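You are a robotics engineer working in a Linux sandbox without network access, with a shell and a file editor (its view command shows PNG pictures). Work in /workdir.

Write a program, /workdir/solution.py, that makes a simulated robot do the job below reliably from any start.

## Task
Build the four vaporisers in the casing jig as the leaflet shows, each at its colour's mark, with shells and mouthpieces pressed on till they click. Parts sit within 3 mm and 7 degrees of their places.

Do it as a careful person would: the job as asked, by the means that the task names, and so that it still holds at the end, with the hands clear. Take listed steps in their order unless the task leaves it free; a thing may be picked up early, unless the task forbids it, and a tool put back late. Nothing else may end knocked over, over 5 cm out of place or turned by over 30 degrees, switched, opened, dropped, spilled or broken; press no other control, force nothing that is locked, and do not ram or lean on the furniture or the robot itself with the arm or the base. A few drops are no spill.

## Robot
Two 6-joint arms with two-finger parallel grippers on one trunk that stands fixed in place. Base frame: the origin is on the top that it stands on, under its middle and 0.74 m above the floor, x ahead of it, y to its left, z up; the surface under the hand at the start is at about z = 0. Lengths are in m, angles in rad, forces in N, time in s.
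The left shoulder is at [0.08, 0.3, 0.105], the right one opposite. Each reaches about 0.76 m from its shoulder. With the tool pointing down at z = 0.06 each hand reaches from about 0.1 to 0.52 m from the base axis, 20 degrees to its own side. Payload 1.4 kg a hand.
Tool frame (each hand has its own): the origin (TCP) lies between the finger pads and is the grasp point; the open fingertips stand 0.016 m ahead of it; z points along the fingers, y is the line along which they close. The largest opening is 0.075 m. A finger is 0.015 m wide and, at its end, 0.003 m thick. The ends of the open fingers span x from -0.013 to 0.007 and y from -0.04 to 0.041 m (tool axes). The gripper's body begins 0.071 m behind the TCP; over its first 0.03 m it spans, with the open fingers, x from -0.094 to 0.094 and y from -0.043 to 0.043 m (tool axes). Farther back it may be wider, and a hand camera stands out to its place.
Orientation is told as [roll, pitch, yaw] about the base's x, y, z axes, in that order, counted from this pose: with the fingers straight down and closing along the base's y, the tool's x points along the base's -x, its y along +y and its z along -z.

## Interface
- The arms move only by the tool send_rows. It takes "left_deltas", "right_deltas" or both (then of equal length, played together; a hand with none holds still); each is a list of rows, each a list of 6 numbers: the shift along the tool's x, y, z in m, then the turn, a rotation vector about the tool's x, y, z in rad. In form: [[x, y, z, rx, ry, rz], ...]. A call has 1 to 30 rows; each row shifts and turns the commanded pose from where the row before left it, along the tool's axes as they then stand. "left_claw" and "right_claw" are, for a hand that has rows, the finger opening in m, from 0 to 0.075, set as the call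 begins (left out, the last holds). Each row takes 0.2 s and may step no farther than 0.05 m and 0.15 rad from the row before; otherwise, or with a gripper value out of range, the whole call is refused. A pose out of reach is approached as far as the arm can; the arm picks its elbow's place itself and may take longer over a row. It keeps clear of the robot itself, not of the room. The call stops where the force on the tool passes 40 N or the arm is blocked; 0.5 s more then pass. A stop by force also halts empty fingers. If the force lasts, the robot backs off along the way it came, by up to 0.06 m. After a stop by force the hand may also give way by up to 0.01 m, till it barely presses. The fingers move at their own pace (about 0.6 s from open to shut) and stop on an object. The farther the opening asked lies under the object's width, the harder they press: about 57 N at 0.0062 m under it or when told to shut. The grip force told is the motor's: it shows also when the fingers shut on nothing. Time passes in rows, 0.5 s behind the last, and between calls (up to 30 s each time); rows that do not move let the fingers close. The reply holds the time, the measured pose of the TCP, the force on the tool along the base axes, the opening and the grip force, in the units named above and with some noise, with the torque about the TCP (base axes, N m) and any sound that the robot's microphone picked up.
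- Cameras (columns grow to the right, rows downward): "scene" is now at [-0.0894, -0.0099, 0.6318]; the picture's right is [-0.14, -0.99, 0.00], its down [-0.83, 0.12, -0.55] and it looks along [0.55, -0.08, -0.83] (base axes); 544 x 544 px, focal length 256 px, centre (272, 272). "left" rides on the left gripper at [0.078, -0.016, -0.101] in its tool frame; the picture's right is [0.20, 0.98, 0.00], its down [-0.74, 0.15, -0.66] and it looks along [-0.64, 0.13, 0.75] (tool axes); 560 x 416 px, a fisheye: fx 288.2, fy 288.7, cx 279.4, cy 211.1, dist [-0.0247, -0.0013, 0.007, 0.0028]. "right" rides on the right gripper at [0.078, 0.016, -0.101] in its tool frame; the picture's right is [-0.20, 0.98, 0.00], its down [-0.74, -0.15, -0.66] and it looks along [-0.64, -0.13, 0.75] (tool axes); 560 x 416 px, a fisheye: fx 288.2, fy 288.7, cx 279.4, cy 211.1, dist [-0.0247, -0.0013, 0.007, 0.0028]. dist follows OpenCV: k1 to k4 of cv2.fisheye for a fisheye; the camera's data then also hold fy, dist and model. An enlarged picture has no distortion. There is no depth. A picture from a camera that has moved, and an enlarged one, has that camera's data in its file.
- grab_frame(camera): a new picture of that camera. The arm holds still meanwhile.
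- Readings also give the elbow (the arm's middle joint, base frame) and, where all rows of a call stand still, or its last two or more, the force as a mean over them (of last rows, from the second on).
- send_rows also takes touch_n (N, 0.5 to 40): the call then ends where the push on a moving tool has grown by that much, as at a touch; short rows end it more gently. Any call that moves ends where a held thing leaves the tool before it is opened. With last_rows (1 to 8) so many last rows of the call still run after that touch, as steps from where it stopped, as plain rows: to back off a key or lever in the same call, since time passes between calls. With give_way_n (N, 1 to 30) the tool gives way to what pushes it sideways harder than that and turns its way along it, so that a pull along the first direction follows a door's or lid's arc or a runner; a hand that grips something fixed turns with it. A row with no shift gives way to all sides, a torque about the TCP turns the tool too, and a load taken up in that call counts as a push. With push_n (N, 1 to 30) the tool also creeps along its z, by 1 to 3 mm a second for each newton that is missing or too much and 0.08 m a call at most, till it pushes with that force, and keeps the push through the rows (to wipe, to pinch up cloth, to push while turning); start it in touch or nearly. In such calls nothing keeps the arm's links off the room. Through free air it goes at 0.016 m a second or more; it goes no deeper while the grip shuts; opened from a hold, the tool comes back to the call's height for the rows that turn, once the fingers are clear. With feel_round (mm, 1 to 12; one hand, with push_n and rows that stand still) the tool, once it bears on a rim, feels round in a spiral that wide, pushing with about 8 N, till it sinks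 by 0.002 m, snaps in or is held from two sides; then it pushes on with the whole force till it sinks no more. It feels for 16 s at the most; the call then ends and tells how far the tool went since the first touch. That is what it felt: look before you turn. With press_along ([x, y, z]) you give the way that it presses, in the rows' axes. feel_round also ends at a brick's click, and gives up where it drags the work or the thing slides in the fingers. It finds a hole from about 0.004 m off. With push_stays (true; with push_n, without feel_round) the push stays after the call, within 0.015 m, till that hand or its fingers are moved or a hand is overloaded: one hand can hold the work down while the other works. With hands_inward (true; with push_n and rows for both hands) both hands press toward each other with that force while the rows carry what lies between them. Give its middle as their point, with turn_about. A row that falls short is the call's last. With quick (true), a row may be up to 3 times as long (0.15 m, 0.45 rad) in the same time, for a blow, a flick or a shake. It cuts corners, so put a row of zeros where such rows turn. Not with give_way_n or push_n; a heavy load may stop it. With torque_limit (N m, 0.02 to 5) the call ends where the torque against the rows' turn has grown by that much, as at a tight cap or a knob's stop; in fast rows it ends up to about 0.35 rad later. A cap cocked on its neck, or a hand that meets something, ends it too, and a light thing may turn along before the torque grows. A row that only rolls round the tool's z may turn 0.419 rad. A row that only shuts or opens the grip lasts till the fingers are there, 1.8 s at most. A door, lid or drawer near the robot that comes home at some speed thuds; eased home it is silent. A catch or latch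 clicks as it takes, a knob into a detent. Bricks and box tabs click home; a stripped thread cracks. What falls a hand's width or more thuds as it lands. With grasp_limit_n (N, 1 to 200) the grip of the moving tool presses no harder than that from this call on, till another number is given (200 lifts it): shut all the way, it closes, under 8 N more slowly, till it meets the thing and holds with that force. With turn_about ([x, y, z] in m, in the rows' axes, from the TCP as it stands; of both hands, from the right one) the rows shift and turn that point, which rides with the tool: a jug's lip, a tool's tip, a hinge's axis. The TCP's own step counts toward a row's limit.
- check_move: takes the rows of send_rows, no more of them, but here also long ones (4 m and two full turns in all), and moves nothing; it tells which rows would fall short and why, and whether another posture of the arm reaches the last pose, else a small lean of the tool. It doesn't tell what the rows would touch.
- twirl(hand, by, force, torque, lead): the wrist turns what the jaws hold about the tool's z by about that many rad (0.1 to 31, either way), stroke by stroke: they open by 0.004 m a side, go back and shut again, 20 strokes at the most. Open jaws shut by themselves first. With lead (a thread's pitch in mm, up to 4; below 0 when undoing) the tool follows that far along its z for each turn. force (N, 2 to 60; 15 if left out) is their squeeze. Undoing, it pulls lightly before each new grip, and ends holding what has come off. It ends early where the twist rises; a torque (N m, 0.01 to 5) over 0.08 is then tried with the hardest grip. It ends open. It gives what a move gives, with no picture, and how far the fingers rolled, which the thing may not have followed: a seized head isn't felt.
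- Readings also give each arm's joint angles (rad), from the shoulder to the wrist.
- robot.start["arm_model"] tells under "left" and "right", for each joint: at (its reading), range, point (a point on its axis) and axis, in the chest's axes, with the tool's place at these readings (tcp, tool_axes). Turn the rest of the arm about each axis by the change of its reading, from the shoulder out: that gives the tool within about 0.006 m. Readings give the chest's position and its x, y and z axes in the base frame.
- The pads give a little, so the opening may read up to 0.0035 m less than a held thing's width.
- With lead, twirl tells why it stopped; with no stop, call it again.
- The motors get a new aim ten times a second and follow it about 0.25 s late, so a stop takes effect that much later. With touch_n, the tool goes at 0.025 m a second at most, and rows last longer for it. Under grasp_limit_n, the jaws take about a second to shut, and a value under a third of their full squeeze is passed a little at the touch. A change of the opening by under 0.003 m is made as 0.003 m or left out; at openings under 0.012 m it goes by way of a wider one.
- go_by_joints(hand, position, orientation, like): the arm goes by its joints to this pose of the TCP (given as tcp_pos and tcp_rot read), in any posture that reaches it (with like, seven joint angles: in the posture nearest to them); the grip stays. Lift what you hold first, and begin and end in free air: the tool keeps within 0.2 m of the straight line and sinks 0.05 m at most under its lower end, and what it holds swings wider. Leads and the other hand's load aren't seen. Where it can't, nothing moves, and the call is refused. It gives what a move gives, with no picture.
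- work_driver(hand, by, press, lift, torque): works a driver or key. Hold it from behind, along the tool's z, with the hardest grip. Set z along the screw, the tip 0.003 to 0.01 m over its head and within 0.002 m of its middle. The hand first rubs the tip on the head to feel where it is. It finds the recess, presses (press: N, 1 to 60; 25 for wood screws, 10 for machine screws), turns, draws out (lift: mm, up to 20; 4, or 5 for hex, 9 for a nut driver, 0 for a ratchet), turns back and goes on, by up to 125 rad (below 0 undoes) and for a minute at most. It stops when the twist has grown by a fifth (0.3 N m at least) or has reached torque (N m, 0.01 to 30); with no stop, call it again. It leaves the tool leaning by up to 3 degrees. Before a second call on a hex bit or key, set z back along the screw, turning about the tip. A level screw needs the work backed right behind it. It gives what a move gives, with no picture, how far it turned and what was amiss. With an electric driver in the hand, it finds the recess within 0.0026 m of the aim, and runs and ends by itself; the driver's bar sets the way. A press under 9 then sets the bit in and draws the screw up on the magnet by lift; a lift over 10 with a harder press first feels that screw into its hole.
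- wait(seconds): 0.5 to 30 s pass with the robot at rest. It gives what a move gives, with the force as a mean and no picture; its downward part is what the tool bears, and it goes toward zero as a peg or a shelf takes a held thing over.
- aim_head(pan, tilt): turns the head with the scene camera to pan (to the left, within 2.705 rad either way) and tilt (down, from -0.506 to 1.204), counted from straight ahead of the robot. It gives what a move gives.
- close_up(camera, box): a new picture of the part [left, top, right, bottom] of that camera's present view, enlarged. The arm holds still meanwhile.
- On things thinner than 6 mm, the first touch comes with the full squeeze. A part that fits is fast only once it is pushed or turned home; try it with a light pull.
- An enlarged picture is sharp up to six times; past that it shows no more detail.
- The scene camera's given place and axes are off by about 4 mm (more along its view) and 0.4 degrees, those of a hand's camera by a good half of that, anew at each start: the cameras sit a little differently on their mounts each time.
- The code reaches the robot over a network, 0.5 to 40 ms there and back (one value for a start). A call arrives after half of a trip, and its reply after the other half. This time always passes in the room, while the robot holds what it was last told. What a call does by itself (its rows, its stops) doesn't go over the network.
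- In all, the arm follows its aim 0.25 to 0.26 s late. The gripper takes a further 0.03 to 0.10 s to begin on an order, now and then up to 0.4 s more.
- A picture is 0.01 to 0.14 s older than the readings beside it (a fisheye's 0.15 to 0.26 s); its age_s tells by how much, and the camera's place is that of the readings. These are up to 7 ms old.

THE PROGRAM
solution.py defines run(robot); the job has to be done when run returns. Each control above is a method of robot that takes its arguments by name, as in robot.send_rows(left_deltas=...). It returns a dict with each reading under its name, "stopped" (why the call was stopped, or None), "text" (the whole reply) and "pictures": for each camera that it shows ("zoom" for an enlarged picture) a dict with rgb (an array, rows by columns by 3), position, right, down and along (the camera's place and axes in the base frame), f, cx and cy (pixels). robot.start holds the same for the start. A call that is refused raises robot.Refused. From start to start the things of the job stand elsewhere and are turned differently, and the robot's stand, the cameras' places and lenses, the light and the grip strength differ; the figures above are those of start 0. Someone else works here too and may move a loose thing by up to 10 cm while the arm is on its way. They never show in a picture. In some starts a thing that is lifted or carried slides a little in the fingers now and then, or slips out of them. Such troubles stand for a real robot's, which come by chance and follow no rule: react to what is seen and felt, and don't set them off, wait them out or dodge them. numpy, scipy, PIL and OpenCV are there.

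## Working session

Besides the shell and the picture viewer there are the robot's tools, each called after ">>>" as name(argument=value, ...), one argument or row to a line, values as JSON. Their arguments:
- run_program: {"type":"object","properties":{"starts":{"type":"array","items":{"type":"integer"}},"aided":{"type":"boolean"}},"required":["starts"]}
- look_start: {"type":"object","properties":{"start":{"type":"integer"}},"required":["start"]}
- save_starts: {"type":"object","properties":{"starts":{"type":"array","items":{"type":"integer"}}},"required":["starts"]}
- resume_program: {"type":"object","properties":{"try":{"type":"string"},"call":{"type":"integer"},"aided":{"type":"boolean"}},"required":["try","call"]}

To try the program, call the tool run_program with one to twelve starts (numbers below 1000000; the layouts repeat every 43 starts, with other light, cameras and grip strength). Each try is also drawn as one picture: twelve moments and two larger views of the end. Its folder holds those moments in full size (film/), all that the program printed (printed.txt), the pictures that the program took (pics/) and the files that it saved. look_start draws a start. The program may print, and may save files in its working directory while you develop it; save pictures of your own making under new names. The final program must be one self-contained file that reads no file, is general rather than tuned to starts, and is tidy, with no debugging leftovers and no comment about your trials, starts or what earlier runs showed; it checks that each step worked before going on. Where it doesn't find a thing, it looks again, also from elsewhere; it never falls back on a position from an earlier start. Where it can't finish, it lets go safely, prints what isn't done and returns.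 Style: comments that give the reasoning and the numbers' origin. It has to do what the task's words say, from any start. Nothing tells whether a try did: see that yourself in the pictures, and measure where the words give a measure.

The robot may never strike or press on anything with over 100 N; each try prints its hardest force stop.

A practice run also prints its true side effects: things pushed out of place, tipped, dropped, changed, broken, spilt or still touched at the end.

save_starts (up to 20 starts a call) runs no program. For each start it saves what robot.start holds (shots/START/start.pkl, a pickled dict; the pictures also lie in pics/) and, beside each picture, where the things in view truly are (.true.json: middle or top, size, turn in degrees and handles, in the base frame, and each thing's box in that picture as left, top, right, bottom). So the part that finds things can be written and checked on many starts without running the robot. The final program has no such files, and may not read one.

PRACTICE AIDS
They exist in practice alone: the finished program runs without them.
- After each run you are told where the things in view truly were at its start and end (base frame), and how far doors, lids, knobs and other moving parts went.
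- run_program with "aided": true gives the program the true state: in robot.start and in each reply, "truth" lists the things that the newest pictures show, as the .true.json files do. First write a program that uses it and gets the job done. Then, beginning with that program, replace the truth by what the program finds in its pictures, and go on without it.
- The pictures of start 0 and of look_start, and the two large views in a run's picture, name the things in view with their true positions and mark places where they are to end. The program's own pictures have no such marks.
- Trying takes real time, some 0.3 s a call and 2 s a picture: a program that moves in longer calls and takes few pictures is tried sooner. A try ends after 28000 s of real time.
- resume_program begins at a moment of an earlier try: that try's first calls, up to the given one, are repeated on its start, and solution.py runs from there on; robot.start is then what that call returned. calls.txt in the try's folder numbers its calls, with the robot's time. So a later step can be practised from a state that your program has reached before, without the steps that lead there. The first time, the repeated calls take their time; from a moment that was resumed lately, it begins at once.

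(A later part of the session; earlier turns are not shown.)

```bash
cd /workdir && cat src/d_view.py src/e_find.py
```

```text
from b_shape import *  # DEV


# ---------------------------------------------------------------------------
# Pictures, and the fit of a shape's pose to the edges in one.
# ---------------------------------------------------------------------------
BENCH_RGB = np.array([0.66, 1.0, 0.85])  # the green mat, in the light that makes white white


def white_balance(rgb, otherwise=np.full(3, 1 / 120)):
    """Gains that bring the mat in this picture to BENCH_RGB; each camera has its own cast."""
    x = rgb.reshape(-1, 3).astype(float)
    r, g, b = x.T
    mat = (g > 1.2 * r) & (g > 1.02 * b) & (b > 1.05 * r) & (g > 40)
    return BENCH_RGB / np.median(x[mat], 0) if mat.mean() > 0.03 else otherwise


def paints_of(colour):
    """How much each balanced colour looks like each paint, from 0 to 1.

    Ratios of the channels hardly change in shade. As (log R/G, log B/G) the mat lies at
    (-0.4, -0.15), red at (1.1, -0.1), yellow at (0.2, -1.3), blue at (-0.55, 0.6), purple
    at (0.45, 0.85) and greys at 0; the ramps lie about halfway between.
    """
    logs = np.log(np.maximum(colour, 0) + np.float32(0.04))
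    a, b = logs[..., 0] - logs[..., 1], logs[..., 2] - logs[..., 1]
    light = logs.max(-1)
    red = ramp(a - np.abs(b), 0.15, 0.45)
    yellow = ramp(-b - np.maximum(a, 0), 0.3, 0.6)
    blue = np.minimum(ramp(b - 0.3 * a, 0.22, 0.5), ramp(-a, 0.0, 0.2))
    purple = np.minimum(np.minimum(ramp(b, 0.18, 0.42), ramp(a, -0.1, 0.1)), ramp(b - 0.5 * a, 0, 0.2))
    rest = np.maximum(1 - red - yellow - blue - purple, 0)
    bench = rest * ramp(-a, 0.16, 0.32) * ramp(light, -1.3, -0.95)
    grey = rest - bench
    return np.stack([bench, red, yellow, blue, purple, grey * ramp(light, -0.75, -0.4),
                     grey * ramp(-light, 0.1, 0.45), grey, light], -1)


def camera_pose(picture):
    u, _, v = np.linalg.svd(np.array([picture[k] for k in ("right", "down", "along")], float).T)
    return pose(u @ v, picture["position"])


class View:
    """A picture with its camera. `C` is the best guess of the camera's true pose."""

    def __init__(self, picture, gains, C=None):
        self.image = picture["rgb"].astype(np.float32) * gains.astype(np.float32)
        self.size = np.array(self.image.shape[1::-1])
        self.f = np.array([picture["f"], picture.get("fy", picture["f"])])
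        self.centre = np.array([picture["cx"], picture["cy"]]) - 0.5  # pixels count from their corner
        self.dist = picture.get("dist")
        self.C = camera_pose(picture) if C is None else C
        self.maps = {}
        self.made_of = picture, gains  # DEV

    def project(self, P):
        """Pixels of points given in the camera's frame."""
        P = np.asarray(P)
        if self.dist is None:
            return P[..., :2] / np.maximum(P[..., 2:], 1e-3) * self.f + self.centre
        r = np.linalg.norm(P[..., :2], axis=-1, keepdims=True) + 1e-12
        t = np.arctan2(r, P[..., 2:])
        t = t * np.polyval([*self.dist[::-1], 1], np.minimum(t, 1.2) ** 2)
        return P[..., :2] * t / r * self.f + self.centre

    def pixels(self, P):
        return self.project(apply(inv(self.C), P))

    def rays(self, uv):
        xy = (np.asarray(uv, float) - self.centre) / self.f
        if self.dist is not None:
            r = np.linalg.norm(xy, axis=-1, keepdims=True) + 1e-12
            t = r
            for _ in range(3):
                t = r / np.polyval([*self.dist[::-1], 1], np.minimum(t, 1.2) ** 2)
            xy = xy * np.tan(np.minimum(t, 1.5)) / r
        return unit(np.concatenate([xy, np.ones_like(xy[..., :1])], -1))

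    def on_plane(self, uv, z):
        d = self.rays(uv) @ self.C[:3, :3].T
        return self.C[:3, 3] + d * (z - self.C[2, 3]) / d[..., 2:]

    def inside(self, uv, margin=0):
        return ((uv >= margin) & (uv <= self.size - 1 - margin)).all(-1)

    def sample(self, uv):
        return cv2.remap(self.image, uv.astype(np.float32), None, cv2.INTER_LINEAR,
                         borderMode=cv2.BORDER_REPLICATE)

    def paint_map(self, step):
        """Paints of the picture shrunk `step` times."""
        if step not in self.maps:
            small = cv2.resize(self.image, None, fx=1 / step, fy=1 / step, interpolation=cv2.INTER_AREA)
            self.maps[step] = paints_of(small if step > 1 else cv2.GaussianBlur(small, (0, 0), 0.7))
        return self.maps[step]


class Outline:
    """The edge points of a shape at pose T (camera frame) that the picture should show.

    Two rays, just either side of each point, tell which paints meet there, and whether
    one of the `others` (shape, pose) hides it. `key` is the paint whose map should step
    down along the normal where `sign` is 1, up where it is -1. With `plain`, any change of
    colour counts too, though less, and edges that no paint tells (`sign` 0) are taken in.
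    """

    def __init__(self, view, shape, T, others=(), most=260, plain=False):
        eye = inv(T)[:3, 3]
        sight = unit(eye - shape.points)
        f1, f2 = (shape.n1 * sight).sum(1), (shape.n2 * sight).sum(1)
        chosen = np.flatnonzero(shape.exact & ((f1 * f2 < 0) | ((f1 > 0) & (f2 > 0) & shape.crease)))
        P = apply(T, shape.points[chosen])
        chosen = chosen[view.inside(view.project(P), 4) & (P[:, 2] > 0.02)]
        if len(chosen) > 2 * most:
            chosen = chosen[np.linspace(0, len(chosen) - 1, 2 * most).astype(int)]
        P = apply(T, shape.points[chosen])
        uv, depth = view.project(P), np.linalg.norm(P, axis=1)
        run = unit(view.project(P + 1e-4 * shape.tangents[chosen] @ T[:3, :3].T) - uv)
        normal = run[:, ::-1] * (1, -1)
        aside = np.maximum(1.5, 0.35 * MM * view.f[0] / depth)[:, None] * normal
        rays = view.rays(np.vstack([uv - aside, uv + aside]))
        own, piece = shape.hit(T, rays)
        paint = np.where(np.isinf(own), BENCH, shape.paints[piece])
        met, depths = own.copy(), np.tile(depth, 2)
        for other, pose_ in others:
            centre = apply(pose_, other.centre)
            near = np.flatnonzero(np.linalg.norm(np.cross(rays, centre), axis=1) < other.radius)
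            if len(near):
                t, piece = other.hit(pose_, rays[near])
                closer = t < met[near]
                met[near[closer]], paint[near[closer]] = t[closer], other.paints[piece[closer]]
        in_front = (met < depths - 4 * MM).reshape(2, -1)
        hidden = in_front.all(0) | (in_front & (met < own).reshape(2, -1)).any(0)
        mine = np.isfinite(own).reshape(2, -1)
        before, after = paint.reshape(2, -1)
        # The more telling paint is the key: a colour before the mat; black is told by lightness.
        rank = np.array([2, 3, 3, 3, 3, 1, 0, 0])
        first = rank[before] + 0.5 * mine[0] >= rank[after] + 0.5 * mine[1]
        key, sign = np.where(first, before, after), np.where(first, 1, -1)
        grey = rank[key] < 3
        key[grey & ((before == BLACK) | (after == BLACK))] = LIGHT
        sign[(before == after) | (grey & ((before == MIXED) | (after == MIXED)))] = 0
        keep = np.flatnonzero(~hidden & mine.any(0) & ((sign != 0) | plain))
        self.points, self.uv, self.normal = shape.points[chosen[keep]], uv[keep], normal[keep]
        self.key, self.sign = key[keep], sign[keep]
        self.view, self.plain = view, plain

    def __len__(self):
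        return len(self.points)

    def move(self, T):
        self.uv = self.view.project(apply(T, self.points))

    def search(self, reach):
        """Offset (px) along each normal to the best edge within reach, and its strength."""
        w = 2 if reach < 5 else int(2 + reach / 5)
        s = np.arange(-reach - w - 1, reach + w + 2)
        line = self.uv[:, None] + s[None, :, None] * self.normal[:, None]
        side = self.normal[:, None, ::-1] * (1, -1)
        colour = sum(self.view.sample(line + k * side) for k in (-1, 0, 1)) / 3
        n = np.arange(len(self))
        levels = np.dstack([paints_of(colour)[n, :, self.key], np.log(np.maximum(colour, 0) + 0.15)])
        total = np.cumsum(np.pad(levels, ((0, 0), (1, 0), (0, 0))), 1)
        at = np.arange(w + 1, len(s) - w - 1)
        steps = (total[:, at] - total[:, at - w] - total[:, at + w + 1] + total[:, at + 1]) / w
        step = np.tanh(1.2 * steps[..., 0] * (self.sign * np.where(self.key == LIGHT, 1.6, 1))[:, None])
        if self.plain:
            step = np.maximum(step, 0) + 0.5 * np.tanh(4 * np.abs(steps[..., 1:]).max(2))
        step *= self.view.inside(line[:, at], 1)
        best = (step * np.exp(-0.5 * (s[at] / (reach + 1.0)) ** 2)).argmax(1)
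        strength, i = step[n, best], at[best]
        # The paint maps are not linear in a blurred edge; its true place is where the
        # colour itself changes fastest.
        window = colour[n[:, None], i[:, None] + np.arange(-3, 4)]
        change = np.diff(window, axis=1) @ unit(window[:, -1] - window[:, 0])[..., None]
        weight = np.maximum(change[..., 0] - 0.4 * change.max(1), 0) + 1e-9
        return s[i] + weight @ np.arange(-2.5, 3) / weight.sum(1), strength

    def slide(self, reach, spread_px=None):
        """The shift of the whole outline (px) that suits the paint maps best, and how well."""
        step = int(np.clip(round(reach / 16), 1, 6))
        maps = self.view.paint_map(step)
        use = np.flatnonzero(self.sign)[::max(1, len(self) // 120)]
        k = np.arange(-(reach // step), reach // step + 1, dtype=np.int32)
        du, dv = (g.ravel() for g in np.meshgrid(k, k))
        score = 0
        for way in (-1, 1):
            u, v = np.round((self.uv[use] + 0.5) / step - 0.5 + way * 1.6 * self.normal[use]).astype(np.int32).T
            values = maps[np.clip(v[:, None] + dv, 0, maps.shape[0] - 1),
                          np.clip(u[:, None] + du, 0, maps.shape[1] - 1), self.key[use, None]]
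            score = score - way * self.sign[use, None] * values
        score = np.clip(score, -1, 1).mean(0)
        best = (score - 0.05 * (du * du + dv * dv) * (step / reach) ** 2).argmax()
        return np.array([du[best], dv[best]]) * step, score[best]


class Fit:
    """Pose T of a shape in the camera's frame, from a guess with covariance `prior`.

    `support` is the share of its outline that is found on an edge, `info` what the picture
    alone tells about the pose (inverse covariance), `count` the number of points in view.
    """

    def __init__(self, view, shape, guess, prior, others=(), slack=3 * MM, start=None, most=260, fine=True):
        self.args = view, shape, guess, prior, others, slack  # DEV
        self.T = guess.copy() if start is None else start.copy()
        self.support, self.sharpness, self.count = 0.0, 0.0, 0
        self.info, self.pull = np.zeros((6, 6)), np.zeros(6)
        middle = apply(self.T, shape.centre)
        depth = norm(middle) if shape.radius < 0.06 else max(0.6 * norm(middle), 0.1)
        scale = view.f[0] / depth
        reach = int(np.clip(slack * scale, 3, 100))
        if reach > 14:
            outline = Outline(view, shape, self.T, others, most)
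            if len(outline) < 12:
                return
            duv = outline.slide(reach)[0]
            uv = outline.uv.mean(0)
            distance = np.linalg.norm(apply(self.T, outline.points), axis=1).mean()
            self.T[:3, 3] += (view.rays(uv + duv) - view.rays(uv)) * distance
            reach = int(np.clip(reach / 3, 10, 20))
        belief = np.linalg.inv(prior)
        reaches = [reach] * 2 + [r for r in (12, 8, 5) if r < reach] + [3] * (2 + fine)
        for k, reach in enumerate(reaches):
            plain = fine and k >= 2 and reach <= max(5, MM * scale)  # else any edge nearby would do
            if k % 2 == 0 or k == len(reaches) - 1 or plain > outline.plain:
                outline = Outline(view, shape, self.T, others, most, plain)
            if len(outline) < 12:
                if plain or not fine:
                    return
                continue
            outline.move(self.T)
            offset, strength = outline.search(reach)
            target = outline.uv + offset[:, None] * outline.normal
            found = ramp(strength, 0.18, 0.45)
            for width in (0.6, 0.35, 0.25):
                P = apply(self.T, outline.points)
                uv = view.project(P)
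                slope = np.stack([((view.project(P + 1e-5 * e) - uv) * outline.normal).sum(1)
                                  for e in np.eye(3)], 1) / 1e-5
                J = np.hstack([slope, np.cross(P - self.T[:3, 3], slope)])
                miss = ((target - uv) * outline.normal).sum(1)
                soft = max(reach * width, 0.2 * MM * scale)
                weight = found / (1 + (miss / soft) ** 2) ** 2
                # Neighbouring points share their errors: count them as 40 independent ones,
                # each off by the blur (0.35 px) and the model's own error (0.1 mm).
                weight *= min(1, 40 / len(miss)) / (0.35 ** 2 + (0.1 * MM * scale) ** 2 + 0.1 * (reach - 3))
                self.info, pull = (J.T * weight) @ J, (J.T * weight) @ miss
                step = np.linalg.solve(self.info + belief, pull + belief @ gap(self.T, guess))
                self.T = nudge(self.T, step)
                self.pull = pull - self.info @ step
        self.count = len(outline)
        share = np.where(outline.sign == 0, 0.15, 1)  # a crease shows only in some lights
        self.support = float(np.average(found * (np.abs(miss) < max(1.5, 0.45 * MM * scale)), weights=share))
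        self.sharpness = float(np.average(found * np.exp(-(miss / max(0.8, 0.3 * MM * scale)) ** 2), weights=share))
        self.outline, self.miss, self.found = outline, miss, found  # DEV
from c_parts import *  # DEV
from d_view import *  # DEV


def find_jig(view):
    """The jig's pose from a picture of the bench, or None."""
    cell = 3 * MM
    x, y = np.meshgrid(np.arange(0.1, 0.5, cell), np.arange(-0.55, 0.55, cell), indexing="ij")
    uv = view.pixels(np.stack([x, y, np.full_like(x, 6 * MM)], -1))
    flat = paints_of(view.sample(uv)) * view.inside(uv)[..., None]
    best = (0, None)
    for yaw in np.arange(-120, -59, 3) * DEG:
        score = 0
        for k, colour in enumerate(COLOURS):
            for paint, across, size in ((colour, -30, (3, 9)), (BLACK, 16, (2, 12)), (BLACK, -16, (2, 12))):
                d = rz(yaw) @ [(k - 1.5) * 62 * MM, across * MM, 0] / cell
                mean = cv2.blur(flat[..., paint], size[::-1])
                moved = cv2.warpAffine(mean, np.float32([[1, 0, -d[1]], [0, 1, -d[0]]]), mean.shape[::-1])
                score = score + moved * (1 if paint == colour else 0.25)
        at = np.unravel_index(score.argmax(), score.shape)
        best = max(best, (score[at], (x[at], y[at], yaw)), key=lambda b: b[0])
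    if best[0] < 2.2:
        return None
    x, y, yaw = best[1]
    return pose(rz(yaw), (x, y, 0))


def locate(view, shape, guess, prior, others=(), slack=3 * MM, **options):
    """A Fit with poses and covariance in the world's frame; its result is in `world`."""
    back = inv(view.C)
    R = turn6(back[:3, :3])
    fit = Fit(view, shape, back @ guess, R @ prior @ R.T, [(o.shape, back @ o.T) for o in others], slack, **options)
    fit.world = view.C @ fit.T
    return fit


def draw(canvas, view, shape, T, step, corner=(0, 0), label=None):
    """Paints a shape at world pose T into a picture shrunk `step` times, far pieces first."""
    M = inv(view.C) @ T
    eye = inv(M)[:3, 3]
    for piece in sorted(shape.pieces, key=lambda p: -(abs(eye[2] - np.clip(eye[2], *p.span))
                                                      + 0.01 * norm(eye - p.middle))):
        P = apply(M, piece.corners)
        if P[:, 2].min() > 0.01:
            uv = (view.project(P) + 0.5) / step - 0.5 - corner
            hull = cv2.convexHull(np.clip(uv * 16, -1e6, 1e6).astype(np.int32))
            cv2.fillConvexPoly(canvas, hull, int(piece.paint if label is None else label), cv2.LINE_8, 4)


def resting(shape, R, xy, floor=0.0):
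    """The pose with turn R that has its middle over xy and its lowest corner on the floor."""
    return pose(R, (*(xy - (R @ shape.centre)[:2]), floor - (shape.corners @ R[2]).min()))


class Search:
    """Looks for parts in a view, by what they would add to a drawing of the things known.

    Each patch of paint that the drawing lacks is compared with every way a missing part
    can lie. The best few are fitted to the edges, and the one that explains most is kept.
    `flat` things lie under parts; `screens` may hide them; `zone` tells where parts can be.
    """

    def __init__(self, view, flat, screens, zone, distance):
        self.view, self.flat, self.screens, self.zone = view, list(flat), list(screens), zone
        self.step = max(1, round(1.3 * MM * view.f[0] / distance))
        self.paints = view.paint_map(self.step)
        self.parts = []

    def floor(self, P):
        """What a part at P most likely stands on: the jig's plate or the bench."""
        x, y, _ = apply(inv(self.flat[0].T), P)
        return PLATE * MM * (JIG.low[0] < x < JIG.high[0] and JIG.low[1] < y < JIG.high[1])

    def gains(self):
        """For each paint, what a pixel gains by being drawn in it instead of as it is."""
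        view, size = self.view, self.paints.shape[:2]
        labels, front, blind = (np.zeros(size, np.uint8) for _ in range(3))
        for thing in self.flat + sorted(self.parts, key=lambda t: -norm(t.middle - view.C[:3, 3])):
            draw(labels, view, thing.shape, thing.T, self.step)
        for things, canvas in ((self.parts, front), (self.screens, blind)):
            for thing in things:
                draw(canvas, view, thing.shape, thing.T, self.step, label=1)
        now = np.take_along_axis(self.paints, labels[..., None], 2)
        gain = self.paints[..., :LIGHT] - now
        # Where a known part is drawn, a new one may as well lie behind it.
        gain[front > 0] = np.maximum(gain[front > 0], -0.15)
        gain[blind > 0] = np.minimum(gain[blind > 0], 0) * 0.3
        return gain

    def patches(self, gain, paint):
        """Box and area of each unexplained patch of a paint."""
        mask = cv2.morphologyEx((gain[..., paint] > 0.5).astype(np.uint8), cv2.MORPH_OPEN, np.ones((3, 3)))
        _, _, stats, centres = cv2.connectedComponentsWithStats(mask)
        for (x, y, w, h, area), centre in zip(stats[1:], centres[1:]):
            P = self.view.on_plane((centre + 0.5) * self.step - 0.5, 15 * MM)
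            pixel = norm(P - self.view.C[:3, 3]) * self.step / self.view.f[0]
            if 50 < area * (pixel / MM) ** 2 < 9000 and self.zone(P):
                yield (x, y, w, h), area

    def template(self, shape, T):
        """A small drawing of the shape, and where its corner lies."""
        uv = (self.view.pixels(apply(T, shape.corners)) + 0.5) / self.step - 0.5
        corner = np.floor(uv.min(0)).astype(int) - 3
        size = np.minimum(np.ceil(uv.max(0)).astype(int) + 4 - corner, 400)
        canvas = np.zeros(size[::-1], np.uint8)
        draw(canvas, self.view, shape, T, self.step, corner)
        return canvas, corner

    @staticmethod
    def window(gain, corner, size):
        out = np.zeros((size[1], size[0], gain.shape[2]), np.float32)
        low, high = np.maximum(corner, 0), np.minimum(corner + size, gain.shape[1::-1])
        if (high > low).all():
            (a, b), (c, d) = low - corner, high - corner
            out[b:d, a:c] = gain[low[1]:high[1], low[0]:high[0]]
        return out

    def scores(self, gain, part, canvas, low, size):
        """The gain of a drawing at each place in a window, less the same paint just outside it."""
        area = self.window(gain, low, size)
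        rim = cv2.dilate((canvas > 0).astype(np.uint8), np.ones((5, 5))) > (canvas > 0)
        layers = [(np.maximum(area[..., part.paint], 0), -0.6 * rim)]
        layers += [(area[..., p], canvas == p) for p in set(part.shape.paints)]
        return sum(cv2.matchTemplate(np.ascontiguousarray(a), b.astype(np.float32), cv2.TM_CCORR) for a, b in layers)

    def guesses(self, gain, part, box, area):
        """The best place and heading for each way the part can lie on a patch."""
        view, shape = self.view, part.shape
        centre = (np.array(box[:2]) + np.array(box[2:]) / 2) * self.step
        for rest, usual in part.kind.rests:
            half = part.kind.symmetric and abs(rest[2, 2]) > 0.99
            height = resting(shape, rest, np.zeros(2))[2, 3] + (rest @ shape.centre)[2]
            floor = self.floor(view.on_plane(centre, height))
            height += floor
            xy = view.on_plane(centre, height)[:2]
            found = []
            for yaw in np.arange(0, 180 if half else 360, 15) * DEG:
                T = resting(shape, rz(yaw) @ rest, xy, floor)
                canvas, corner = self.template(shape, T)
                if (canvas == part.paint).sum() > 5 * area:
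                    continue
                v, u = np.nonzero(canvas == part.paint)
                if len(u) == 0:
                    continue
                # Slide it so that its main paint covers the patch, or any piece of a larger one.
                play = np.abs(np.array(box[2:]) - (np.ptp(u), np.ptp(v))) // 2 + 4
                low = np.array(box[:2]) + np.array(box[2:]) // 2 - ((u.min() + u.max()) // 2, (v.min() + v.max()) // 2) - play
                scores = self.scores(gain, part, canvas, low, 2 * play + canvas.shape[::-1])
                _, score, _, at = cv2.minMaxLoc(scores)
                moved = view.on_plane(centre + (low + at - corner) * self.step, height)[:2]
                found.append((score * (0.9 + 0.1 * usual), yaw, usual, resting(shape, rz(yaw) @ rest, moved, floor)))
            found.sort(key=lambda f: -f[0])
            other = [f for f in found if abs(wrap(f[1] - found[0][1], np.pi if half else 2 * np.pi)) > 50 * DEG]
            for score, _, usual, T in found[:1] + other[:1]:
                yield score, part, usual, T

    def shading(self, shape, T, canvas, corner):
        """Correlation of the picture's lightness with the rule that tops are light and hollows dark."""
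        v, u = np.nonzero(canvas)
        uv = np.stack([u, v], 1) + corner
        uv = uv[((uv >= 0) & (uv < self.paints.shape[1::-1])).all(1)][::max(1, len(uv) // 400)]
        rays = self.view.rays((uv + 0.5) * self.step - 0.5)
        M = inv(self.view.C) @ T
        depth, piece = shape.hit(M, rays)
        use = np.isfinite(depth) & (shape.paints[piece] == shape.paints[0])
        if use.sum() < 20:
            return 0.0
        P = apply(inv(M), rays[use] * depth[use, None])
        normals = np.stack([shape.distance(P + 1e-5 * e) - shape.distance(P - 1e-5 * e) for e in np.eye(3)], 1)
        model = np.where([shape.pieces[i].dark for i in piece[use]], -0.6, unit(normals) @ T[2, :3])
        light = self.paints[uv[use, 1], uv[use, 0], LIGHT]
        model, light = model - model.mean(), light - light.mean()
        return float(model @ light / np.sqrt((model @ model + 0.02 * len(P)) * (light @ light + 0.005 * len(P))))

    def judge(self, gain, part, usual, T):
        """Fits a guess to the edges. Returns how likely it is beside other readings, how well it
        suits the picture (about 3.4 for a part in plain view, under 2.5 for a false one), and its pose."""
        near = [t for t in self.flat + self.parts + self.screens
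                if t in self.screens or norm(t.middle - T[:3, 3]) < t.shape.radius + 0.15]
        loose = 7 if part.kind is CORE and T[2, 2] < 0.9 else 0.7
        fit = locate(self.view, part.shape, T, spread([4, 4, loose * 0.6], [loose, loose, 10]), near, 4 * MM,
                     most=120, fine=False)
        canvas, corner = self.template(part.shape, fit.world)
        size = np.array(canvas.shape[::-1])
        score = float(self.scores(gain, part, canvas, corner, size)[0, 0])
        if score < 0.2 * max((canvas > 0).sum(), 10) or not self.zone(apply(fit.world, part.shape.centre)):
            return -np.inf, 0.0, T
        match = np.take_along_axis(self.window(self.paints, corner, size), canvas[..., None], 2)[canvas > 0].mean()
        back = inv(self.view.C)
        lines = Outline(self.view, part.shape, fit.T, [(t.shape, back @ t.T) for t in near], 150, plain=True)
        creases = lines.search(1)[1][lines.sign == 0] if len(lines) else []
        suits = (match + fit.support + (np.mean(creases) if len(creases) > 8 else 0.4)
                 + self.shading(part.shape, fit.world, canvas, corner))
        area = score * (self.step * norm(fit.T[:3, 3]) / self.view.f[0] / MM) ** 2
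        return np.log(area) + suits + 0.5 * fit.sharpness + 0.7 * usual, suits, fit.world

    def run(self, missing, known=()):
        """Gives each missing part that is seen its pose; returns those parts."""
        self.parts, missing, readings, found = list(known), list(missing), {}, []
        while missing:
            gain, options = self.gains(), []
            for paint in {part.paint for part in missing}:
                kinds = {p.kind: p for p in missing if p.paint == paint}
                for box, area in self.patches(gain, paint):
                    key = (paint, *box, area)
                    if key not in readings:
                        guesses = sorted((g for p in kinds.values() for g in self.guesses(gain, p, box, area)),
                                         key=lambda g: -g[0])
                        readings[key] = [(*self.judge(gain, *g[1:]), g[1].kind) for g in guesses[:8]
                                         if g[0] > max(0.62 * guesses[0][0], 0.2 * area)]
                    options += [(likely, T, kinds[kind], key) for likely, suits, T, kind in readings[key]
                                if kind in kinds and suits > 2.45]
            if not options:
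                break
            _, T, part, key = max(options, key=lambda option: option[0])
            part.T, readings[key] = T, []
            missing.remove(part)
            self.parts.append(part)
            found.append(part)
            # Readings of other patches that this part has just explained are void.
            for key, old in list(readings.items()):
                if any(norm(apply(r[2], r[3].centre) - part.middle) < 0.06 for r in old):
                    del readings[key]
        return found
```

```bash
cd /workdir && cat src/f_arm.py src/devlog.py solution.py dev/cfg.py
```

```text
from e_find import *  # DEV

# ---------------------------------------------------------------------------
# The arms. Links and ranges are those of robot.start["arm_model"]; all six joints
# stand at zero with the arm straight up, and functions take stacks of postures.
# ---------------------------------------------------------------------------
AXES = (2, 1, 1, 1, 0, 2)
LINKS = np.array([(0, 0, 0), (20, 0, 0), (0, 0, 264), (-60, 0, 245), (0, 0, 73.9), (0, 0, 0)]) * MM
FLANGE = shift(44 * MM, 0, 166.4 * MM)
KINK = np.arctan2(60, 245)  # the elbow's angle when the arm is stretched
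# Each range is cut short of its stop, and the elbow's of the stretched arm.
LOWEST = np.array([-2.5, -1.45, KINK + 0.25, -1.5, -1.42, -2.0])
HIGHEST = np.array([2.5, 1.95, 2.98, 1.5, 1.42, 2.0])
PARKED = np.array([0, -0.45, 1.3, 0.9, 0, 0])  # folded high over its own foot
# Rough weights (link, place along it in m, kg): only the way they bend the joints counts.
WEIGHTS = ((1, 0.13, 1.2), (2, 0.13, 1.0), (3, 0.05, 0.45), (4, 0.0, 0.4), (5, 0.07, 0.7))
WIDE = 75 * MM


class Trouble(Exception):
    """A step went wrong in a way that a new look at the bench may mend."""


def link_frames(foot, Q):
    """The pose of each link and, last, of the tool."""
    frames, T = [], foot
    for j, axis in enumerate(AXES):
        a, b = (axis + 1) % 3, (axis + 2) % 3
        M = np.zeros(Q.shape[:-1] + (4, 4)) + shift(*LINKS[j])
        M[..., a, a] = M[..., b, b] = np.cos(Q[..., j])
        M[..., b, a] = np.sin(Q[..., j])
        M[..., a, b] = -M[..., b, a]
        T = T @ M
        frames.append(T)
    return frames + [T @ FLANGE]


def joints_for(foot, T):
    """The joint angles that put the tool at T; NaN where it is too far."""
    T = inv(foot) @ T
    R = T[..., :3, :3]
    wrist = T[..., :3, 3] - R @ FLANGE[:3, 3]
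    swing = np.arctan2(wrist[..., 1], wrist[..., 0])
    c, s = np.cos(swing)[..., None], np.sin(swing)[..., None]
    outward, across = c * R[..., 0, :] + s * R[..., 1, :], c * R[..., 1, :] - s * R[..., 0, :]
    pitch = (np.arctan2(outward[..., 2], R[..., 2, 2]) + 1) % (2 * np.pi) - 1
    x = np.hypot(wrist[..., 0], wrist[..., 1]) - LINKS[1, 0] - LINKS[4, 2] * np.sin(pitch)
    z = wrist[..., 2] - LINKS[4, 2] * np.cos(pitch)
    upper, fore = LINKS[2, 2], norm(LINKS[3])
    cosine = (x * x + z * z - upper ** 2 - fore ** 2) / (2 * upper * fore)
    bend = np.arccos(np.where(np.abs(cosine) <= 1, cosine, np.nan))
    shoulder = np.arctan2(x, z) - np.arctan2(fore * np.sin(bend), upper + fore * np.cos(bend))
    return np.stack([swing, shoulder, bend + KINK, pitch - shoulder - bend - KINK,
                     -np.arcsin(np.clip(across[..., 2], -1, 1)), np.arctan2(across[..., 0], across[..., 1])], -1)


def gravity_torques(Q):
    """What the arm's weight puts on the four middle joints (N m)."""
    frames = link_frames(np.eye(4), Q)
    torques = np.zeros(Q.shape[:-1] + (4,))
    for link, along, mass in WEIGHTS:
        for j in range(1, min(link, 4) + 1):
            lever = frames[link][..., :3, 3] + along * frames[link][..., :3, 2] - frames[j][..., :3, 3]
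            axis = frames[j][..., :3, AXES[j]]
            torques[..., j - 1] += 9.81 * mass * (lever[..., 0] * axis[..., 1] - lever[..., 1] * axis[..., 0])
    return torques


def levers(frames, P):
    """For each joint, the torque that a unit of force at point P puts on it, as a row."""
    return np.stack([np.cross(F[..., :3, axis], P - F[..., :3, 3]) for F, axis in zip(frames, AXES)], -2)


def between(A, B, step, turn=0.1):
    """Poses on the straight way from A to B, without A."""
    d = gap(A, B)
    n = max(1, int(np.ceil(max(norm(d[:3]) / step, norm(d[3:]) / turn))))
    return [nudge(A, d * k / n) for k in range(1, n + 1)]


class Arm:
    """One arm, with what its camera has taught about where its readings are wrong.

    `errors` holds the nudge of the foot (6), the joints' offsets (6), the give of the four
    middle joints under the arm's weight (4) and the nudge of the camera on its mount (6);
    `doubt` is their covariance. Postures and poses are true ones unless called readings.
    """

    # The offsets give the 2 to 6 degrees that the hand is said to be off; most of it is in the wrist.
    DOUBT = np.diag(np.r_[np.array([6, 6, 3]) * MM, np.array([0.4, 0.4, 0.6, 1, 1, 1.2, 3, 3, 3]) * DEG,
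                          np.array([0.04, 0.04, 0.2, 0.5]) * DEG, [2.5 * MM] * 3, [0.3 * DEG] * 3] ** 2)
    GIVE = np.array([0.05, 0.05, 0.35, 0.9]) * DEG  # per N m, seen as the camera's sag over many postures
    # N m per rad: from the force read against the command's lead, with the fingers on the bench.
    STIFFNESS = np.array([300, 260, 300, 13, 13, 10])
    REST = spread(0.7, 0.2)  # what this model leaves unexplained

    def __init__(self, robot, hand):
        self.robot, self.hand, self.reply = robot, hand, robot.start
        self.side = 1 if hand == "left" else -1
        self.errors, self.doubt = np.r_[np.zeros(12), self.GIVE, np.zeros(6)], self.DOUBT.copy()
        self.read_foot = shift(0.06, 0.3 * self.side, 0.105)
        picture = robot.start["pictures"][hand]
        self.gains = white_balance(picture["rgb"])
        self.lens = View(picture, self.gains)
        self.told_mount = inv(self.reading) @ self.lens.C
        self.aim = self.reading  # the commanded pose, by dead reckoning
        self.free_lead = np.zeros(6)
        self.opening = WIDE
        self.held = self.in_hand = None  # the part in the fingers, and its pose in the tool's frame
        self.sounds = []

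    def read(self, name):
        return self.reply[f"{self.hand}_{name}"]

    @property
    def reading(self):
        roll, pitch, yaw = self.read("tcp_rot")
        return pose(rz(yaw) @ ry(pitch) @ rx(roll) @ DOWN, self.read("tcp_pos"))

    @property
    def force(self):
        return np.array(self.reply.get(f"{self.hand}_mean force", self.read("ft_force")))

    @property
    def foot(self):
        return nudge(self.read_foot, self.errors[:6])

    @property
    def mount(self):
        return nudge(self.told_mount, self.errors[16:])

    @property
    def posture(self):
        Q = joints_for(self.read_foot, self.reading)
        return Q + self.bend(Q, self.errors)

    @property
    def tool(self):
        return link_frames(self.foot, self.posture)[-1]

    @staticmethod
    def bend(Q, errors):
        """True joint angles less their readings."""
        bend = np.zeros(Q.shape) + errors[6:12]
        bend[..., 1:5] += errors[12:16] * gravity_torques(Q)
        return bend

    def camera(self, errors=None, Q=None):
        """The camera's pose, at the present or other joint readings."""
        errors = self.errors if errors is None else errors
        Q = joints_for(self.read_foot, self.reading) if Q is None else Q
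        tool = link_frames(nudge(self.read_foot, errors[:6]), Q + self.bend(Q, errors))[-1]
        return tool @ nudge(self.told_mount, errors[16:])

    def as_read(self, Q):
        return Q - self.bend(Q - self.bend(Q, self.errors), self.errors)

    def strain(self, Q):
        """0 for a posture well inside the joints' ranges, up to 1 at their ends, inf beyond."""
        Q = Q - self.errors[6:12]
        spare = np.minimum(Q - LOWEST, HIGHEST - Q).min(-1)
        return np.where(spare > 0, ramp(-spare, -0.25, 0) ** 2, np.inf)

    # -- Moving ---------------------------------------------------------------

    def send(self, poses, opening=None, **options):
        """Commands the poses one per row; returns why the arm stopped short, or None."""
        if opening is not None:
            self.opening = float(np.clip(opening, 0, WIDE))
            options[f"{self.hand}_claw"] = self.opening
        for first in range(0, len(poses), 30):
            start, chunk = self.aim, poses[first:first + 30]
            steps = [inv(A) @ B for A, B in zip([start, *chunk], chunk)]
            rows = [[float(x) for x in (*D[:3, 3], *rotvec(D[:3, :3]))] for D in steps]
            self.reply = self.robot.send_rows(**{f"{self.hand}_deltas": rows}, **options)
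            self.aim, text = chunk[-1], self.reply["text"]
            self.sounds += [word for word in ("snap", "click", "thud") if word in text]
            dev.reply(self)  # DEV
            why = self.reply["stopped"] or ("out of reach" if "out of reach" in text else None)
            if why and "row's line" in text:
                way = gap(start, self.aim)
                share = (self.reading - start)[:3, 3] @ way[:3] / (way[:3] @ way[:3] + 1e-12)
                self.aim = nudge(start, way * min(share, 1))
            elif why or "push_n" in options:
                self.aim = self.reading
            if why:
                return why
        return None

    def stay(self, rows=1, opening=None, **options):
        return self.send([self.aim] * rows, opening, **options)

    def follow(self, path, opening=None):
        """Goes through true postures, one per row."""
        lag = gap(self.aim, self.reading)
        if norm(lag[:3]) > 4 * MM or norm(lag[3:]) > 1.5 * DEG:  # more than friction explains
            self.aim = self.reading
        poses = [self.aim]
        for T in link_frames(self.read_foot, self.as_read(np.array(path)))[-1]:
            poses += between(poses[-1], T, 0.049, 0.148)
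        why = self.send(poses[1:] + poses[-1:], opening)
        if why:
            raise Trouble(f"the {self.hand} arm stopped on its way: {why}")

    def reading_for(self, T):
        Q = joints_for(self.foot, T)
        if np.isnan(Q).any():
            raise Trouble(f"the {self.hand} arm is too short")
        return link_frames(self.read_foot, self.as_read(Q))[-1]

    def line(self, *stops, start=None, step=12 * MM, opening=None, rest=0, **options):
        """Goes straight from stop to stop. The command keeps its present lead over the tool, which
        counts as being at `start` if that is given: so it does not pull at what guides it."""
        poses, start = [self.aim], self.reading if start is None else self.reading_for(start)
        for T in stops:
            poses += between(poses[-1], nudge(self.aim, gap(start, self.reading_for(T))), step)
        return self.send(poses[1:] + poses[-1:] * rest, opening, **options)

    def bear(self, point, newtons):
        """Presses down harder on a point by so much, without pushing it sideways.

        Each joint is a spring, so its command has to lead by its torque over its stiffness.
        """
        Q = joints_for(self.read_foot, self.reading)
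        torques = -newtons * levers(link_frames(self.foot, self.posture), point)[:, 2]
        lead = gap(self.reading, link_frames(self.read_foot, Q + torques / self.STIFFNESS)[-1])
        poses = between(self.aim, nudge(self.aim, lead), 2 * MM)
        return self.send(poses + poses[-1:])

    def ease(self):
        """Takes the push off: the command goes back to the lead that it had in free air."""
        return self.send(between(self.aim, nudge(self.reading, self.free_lead), 4 * MM))

    def sink(self, T, depths, limit=3.5):
        """From pose T, goes down to each depth in turn till it meets something; True if it has.

        The arm gives by about 4 N for each mm, so short steps keep the touch gentle. The robot's
        own stop at a touch is fooled by the joints' friction, and shifts the hand sideways.
        """
        for above, depth in zip([0, *depths], depths):
            guard = dict(touch_n=12) if depth - above > 4 * MM else {}
            why = self.line(shift(z=-depth) @ T, start=shift(z=-above) @ T, step=5 * MM if guard else 1.3 * MM, **guard)
            dev.say("      sink %.1f" % (depth / MM), dev.six(gap(T, self.tool)), self.force)  # DEV
            if why or self.force[2] > limit:
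                return True
        return False

    def settle(self, T, within=0.5 * MM, tries=3):
        """Friction leaves each move off by about 0.5 mm, at random: tries again till it is near."""
        for _ in range(tries):
            off = gap(self.tool, T) * [1, 1, 0.6, 1, 1, 1]
            if norm(off[:3]) < within and norm(off[3:]) < 0.7 * DEG:
                break
            self.line(T)
        self.free_lead = gap(self.reading, self.aim)

    # -- Looking --------------------------------------------------------------

    def look(self, points=None, margin=0.0):
        """A picture that holds the points with a margin, enlarged if they allow it."""
        C, side = self.camera(), np.inf
        if points is not None:
            P = apply(inv(C), points)
            uv = self.lens.project(P)
            side = max(np.ptp(uv, axis=0).max() + 2 * margin * self.lens.f[0] / norm(P.mean(0)), 100)
        if side > self.lens.size.min():
            picture = self.robot.grab_frame(camera=self.hand)["pictures"][self.hand]
        else:
            low = np.clip((uv.min(0) + uv.max(0) - side) / 2, 0, self.lens.size - side)
            box = [float(x) for x in (*low, *(low + side))]
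            picture = self.robot.close_up(camera=self.hand, box=box)["pictures"]["zoom"]
        self.gains = white_balance(picture["rgb"], self.gains)
        return View(picture, self.gains, C)

    def screens(self):
        """The fingers and what they hold, as things that hide others from the camera."""
        tool = self.tool
        things = [Thing("fingers", fingers_shape(round(self.read("gripper_width"), 4)), tool)]
        return things + ([Thing("load", self.held.shape, tool @ self.in_hand)] if self.held else [])

    def slopes(self, seen):
        """How a pose in the camera's frame, seen(errors), changes with each of the errors."""
        now = seen(self.errors)
        return np.stack([gap(now, seen(self.errors + 1e-5 * e)) for e in np.eye(len(self.errors))], 1) / 1e-5

    def learn(self, slopes, prior, guess, fit):
        """A Kalman step on the errors, from a fit that began at guess +- prior."""
        lever = self.doubt @ slopes.T
        self.errors = self.errors + lever @ np.linalg.solve(prior, gap(guess, fit.T))
        self.doubt = self.doubt - lever @ np.linalg.solve(np.eye(6) + fit.info @ prior, fit.info) @ lever.T
        self.doubt = (self.doubt + self.doubt.T) / 2
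        self.doubt[:16, :16] += 5e-4 * self.DOUBT[:16, :16]  # never grow too sure of a rough model

    def learn_mount(self):
        """Finds the camera's place on the hand from the fingers' outline; True if that worked."""
        fingers = self.screens()[0]
        view = self.look(apply(fingers.T, np.vstack([p.corners for p in fingers.shape.pieces[1::3]])), 22 * MM)
        slopes = self.slopes(lambda errors: inv(nudge(self.told_mount, errors[16:])))
        guess, prior = inv(self.mount), slopes @ self.doubt @ slopes.T + spread(0.2, 0.1)
        slack = 1.5 * MM + 3 * np.sqrt(prior[0, 0])
        fit = Fit(view, fingers.shape, guess, prior, slack=slack)
        dev.fit(view, fit, "fingers")  # DEV
        if fit.support > 0.6:
            self.learn(slopes, prior, guess, fit)
        return fit.support > 0.6

    def find(self, view, shape, T, doubt, others, trust=0.65):
        """Fits a thing that is believed at T +- doubt, and learns from it if the fit is good.

        The result's `world` is where this arm has to go to meet the thing, its own errors
        included, and `doubt` the covariance of that.
        """
        Q = joints_for(self.read_foot, self.reading)
        slopes = self.slopes(lambda errors: inv(self.camera(errors, Q)) @ T)
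        back = inv(self.camera())
        R = turn6(back[:3, :3])
        guess, prior = back @ T, slopes @ self.doubt @ slopes.T + self.REST + R @ doubt @ R.T
        slack = 1.5 * MM + 2.5 * np.sqrt(prior[0, 0] + prior[1, 1])
        others = [(o.shape, back @ o.T) for o in list(others) + self.screens()]
        fit = Fit(view, shape, guess, prior, others, slack)
        off = gap(guess, fit.T)
        fit.surprise = float(np.sqrt(off @ np.linalg.solve(prior, off)))
        if fit.support > trust and fit.count > 40 and fit.surprise < 5:
            self.learn(slopes, prior, guess, fit)
        view.C = self.camera()
        fit.world = view.C @ fit.T
        fit.doubt = R.T @ np.linalg.inv(fit.info + np.linalg.inv(prior)) @ R
        return fit
"""Development logging; not part of the solution."""
import os, pickle, time, re, sys, io
import numpy as np, cv2
np.set_printoptions(precision=2, suppress=True, linewidth=200)
ON=False; n=0; clock=0.0; T0=time.time(); file=None; CFG={}; calls=0; ROBOT=None
class OverTime(BaseException): pass
class Proxy:
    def __init__(s,robot): s._r=robot; s.start=robot.start; s.Refused=robot.Refused
    def __getattr__(s,name):
        f=getattr(s._r,name)
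        def call(**k):
            global calls,clock
            if time.time()-T0>CFG['LIMIT']: raise OverTime()
            r=f(**k); calls+=1; clock=r.get('clock',clock); s.last=r
            return r
        return call
def begin(robot):
    global ON,file,ROBOT
    ON=True; file=open('dev.txt','w'); os.makedirs('fits',exist_ok=True)
    exec(open('/workdir/dev/cfg.py').read(),CFG); ROBOT=Proxy(robot); return ROBOT
def say(*a):
    if ON: print('%4.0f %4.0f'%(clock,time.time()-T0),*a,file=file,flush=True)
def reply(arm):
    for l in arm.reply['text'].split('\n'):
        if not re.match(r'(left|right)[_ ](tcp|ft|mean|gripper|grasp|joint|elbow)|clock|chest|head|stops so far',l): say('   !',l[:260])
    if ON: pickle.dump((calls,arm.hand,arm.aim,{k:v for k,v in arm.reply.items() if k not in('pictures','truth')}),open('replies.pkl','ab'))
def six(d): return '(%s)mm (%s)deg'%(' '.join('%.1f'%(x*1e3) for x in d[:3]),' '.join('%.1f'%np.degrees(x) for x in d[3:]))
def registry():
    import c_parts as c
    R={k:getattr(c,k) for k in dir(c) if isinstance(getattr(c,k),(c.Shape,c.Kind))}
    for k,kind in list(R.items()):
        if isinstance(kind,c.Kind): R.update({f'{k}.{p}':s for p,s in kind.shapes.items()})
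    return R
def _view(pic,gains,C):
    from d_view import View
    return View(pic,gains,C)
def dump(obj,path):
    import c_parts as c, d_view
    names={id(v):k for k,v in registry().items()}
    class P(pickle.Pickler):
        def persistent_id(s,o):
            if id(o) in names: return names[id(o)]
            if isinstance(o,Proxy): return 'ROBOT'
            if isinstance(o,c.Shape) and hasattr(o,'opening'): return 'fingers %r'%o.opening
        def reducer_override(s,o):
            if isinstance(o,d_view.View): return _view,(*o.made_of,o.C)
            if isinstance(o,d_view.Outline): return int,()
            return NotImplemented
    with open(path,'wb') as f: P(f).dump(obj)
def load(path):
    import c_parts as c
    R=registry()
    class U(pickle.Unpickler):
        def persistent_load(s,k): return ROBOT if k=='ROBOT' else c.fingers_shape(float(k.split()[1].replace('np.float64(','').strip(')'))) if k.startswith('fingers') else R[k]
    return U(open(path,'rb')).load()
def checkpoint(tag,*state):
    if ON and CFG.get('CHECK',1): dump(state,'ck%04d.pkl'%calls); say('   CK',calls,tag)
def resume():
    global calls
    calls=int(re.search(r'ck(\d+)',CFG['RESUME']).group(1)); return load('/workdir/runs/'+CFG['RESUME'])
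def picture(view): return np.ascontiguousarray(np.clip(view.image*125,0,255).astype('u1')[...,::-1])
def overlay(im,fits):
    for f in fits:
        if hasattr(f,'outline') and f.count:
            f.outline.move(f.T)
            for (u,v),m,g in zip(f.outline.uv,f.miss,f.found):
                cv2.circle(im,(int(u*16),int(v*16)),14,(255,0,255) if g>.5 and abs(m)<2 else (0,255,255),-1,cv2.LINE_AA,4)
    return im
def fit(view,fits,tag):
    global n
    if not ON: return
    fits=fits if isinstance(fits,(list,tuple)) else [fits]
    im=overlay(picture(view),fits)
    n+=1; cv2.putText(im,'%d %s %.0fs'%(n,tag,clock),(4,16),0,0.5,(255,255,255),1,cv2.LINE_AA)
    cv2.imwrite('fits/%03d.jpg'%n,im,[1,88])
    dump((tag,view,fits),'fits/%03d.pkl'%n)
    say('   #%d'%n,tag,' '.join('sup %.2f n %d'%(f.support,f.count) for f in fits))
def scene(view,parts,*more):
    if not ON: return
    global n
    from d_view import Outline,inv
    im=picture(view)
    for p in parts:
        if p.T is not None:
            for u,v in Outline(view,p.shape,inv(view.C)@p.T,most=60).uv: cv2.circle(im,(int(u*16),int(v*16)),14,(255,0,255),-1,cv2.LINE_AA,4)
    n+=1; cv2.imwrite('fits/%03d.jpg'%n,im,[1,88]); dump(('scene',view,parts,*more),'fits/%03d.pkl'%n)
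    say('   #%d scene; missing'%n,[p.name for p in parts if p.T is None])
def start_number(): return int(re.search(r'start(\d+)',os.getcwd()).group(1))
def choose(job): return [job.nests[k] for k in CFG.get('NESTS',{}).get(start_number(),range(4))]
def truth(name=''):
    """aided runs: what the newest pictures show"""
    return [(t['name'],t['centre'],t.get('tilt'),t.get('yaw')) for t in ROBOT.last.get('truth') or [] if name in t['name']][:2]
def own(A,B):
    """B seen from A, in A's axes"""
    from a_geom import gap,turn6
    return six(turn6(A[:3,:3].T)@gap(A,B))
_probe={}
def offset(kind):
    from a_geom import shift
    todo=_probe.setdefault(kind.name,list(CFG.get('PROBE',{}).get(kind.name,[])))
    return shift(todo[0][0]*1e-3,todo[0][1]*1e-3) if todo else shift()
def probing(kind,met):
    todo=_probe.get(kind.name)
    if todo: say('   PROBE',kind.name,todo.pop(0),'MET' if met else 'in'); return True
import sys; sys.path[:0]=['/workdir/src','/workdir/dev']
import traceback, devlog as dev, i_job
def run(robot):
    robot=dev.begin(robot)
    try:
        if dev.CFG.get('RESUME'): __import__(dev.CFG['EXPERIMENT']).run(*dev.resume())
        elif dev.CFG.get('EXPERIMENT'): __import__(dev.CFG['EXPERIMENT']).run(robot)
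        else: i_job.run(robot)
    except dev.OverTime: dev.say('OVER TIME'); print('over time')
    except Exception: dev.say(traceback.format_exc()); print(traceback.format_exc()[-600:])
LIMIT=1100; NESTS={2:[2],10:[3],11:[0],0:[1]}
P=lambda a,b:[(0,0),(a,0),(-a,0),(0,b),(0,-b)]
PROBE={'core':P(1.2,0.8),'shell':P(2,1.5),'top seal':P(1,1),'mouthpiece':P(1.5,1.5)}
```

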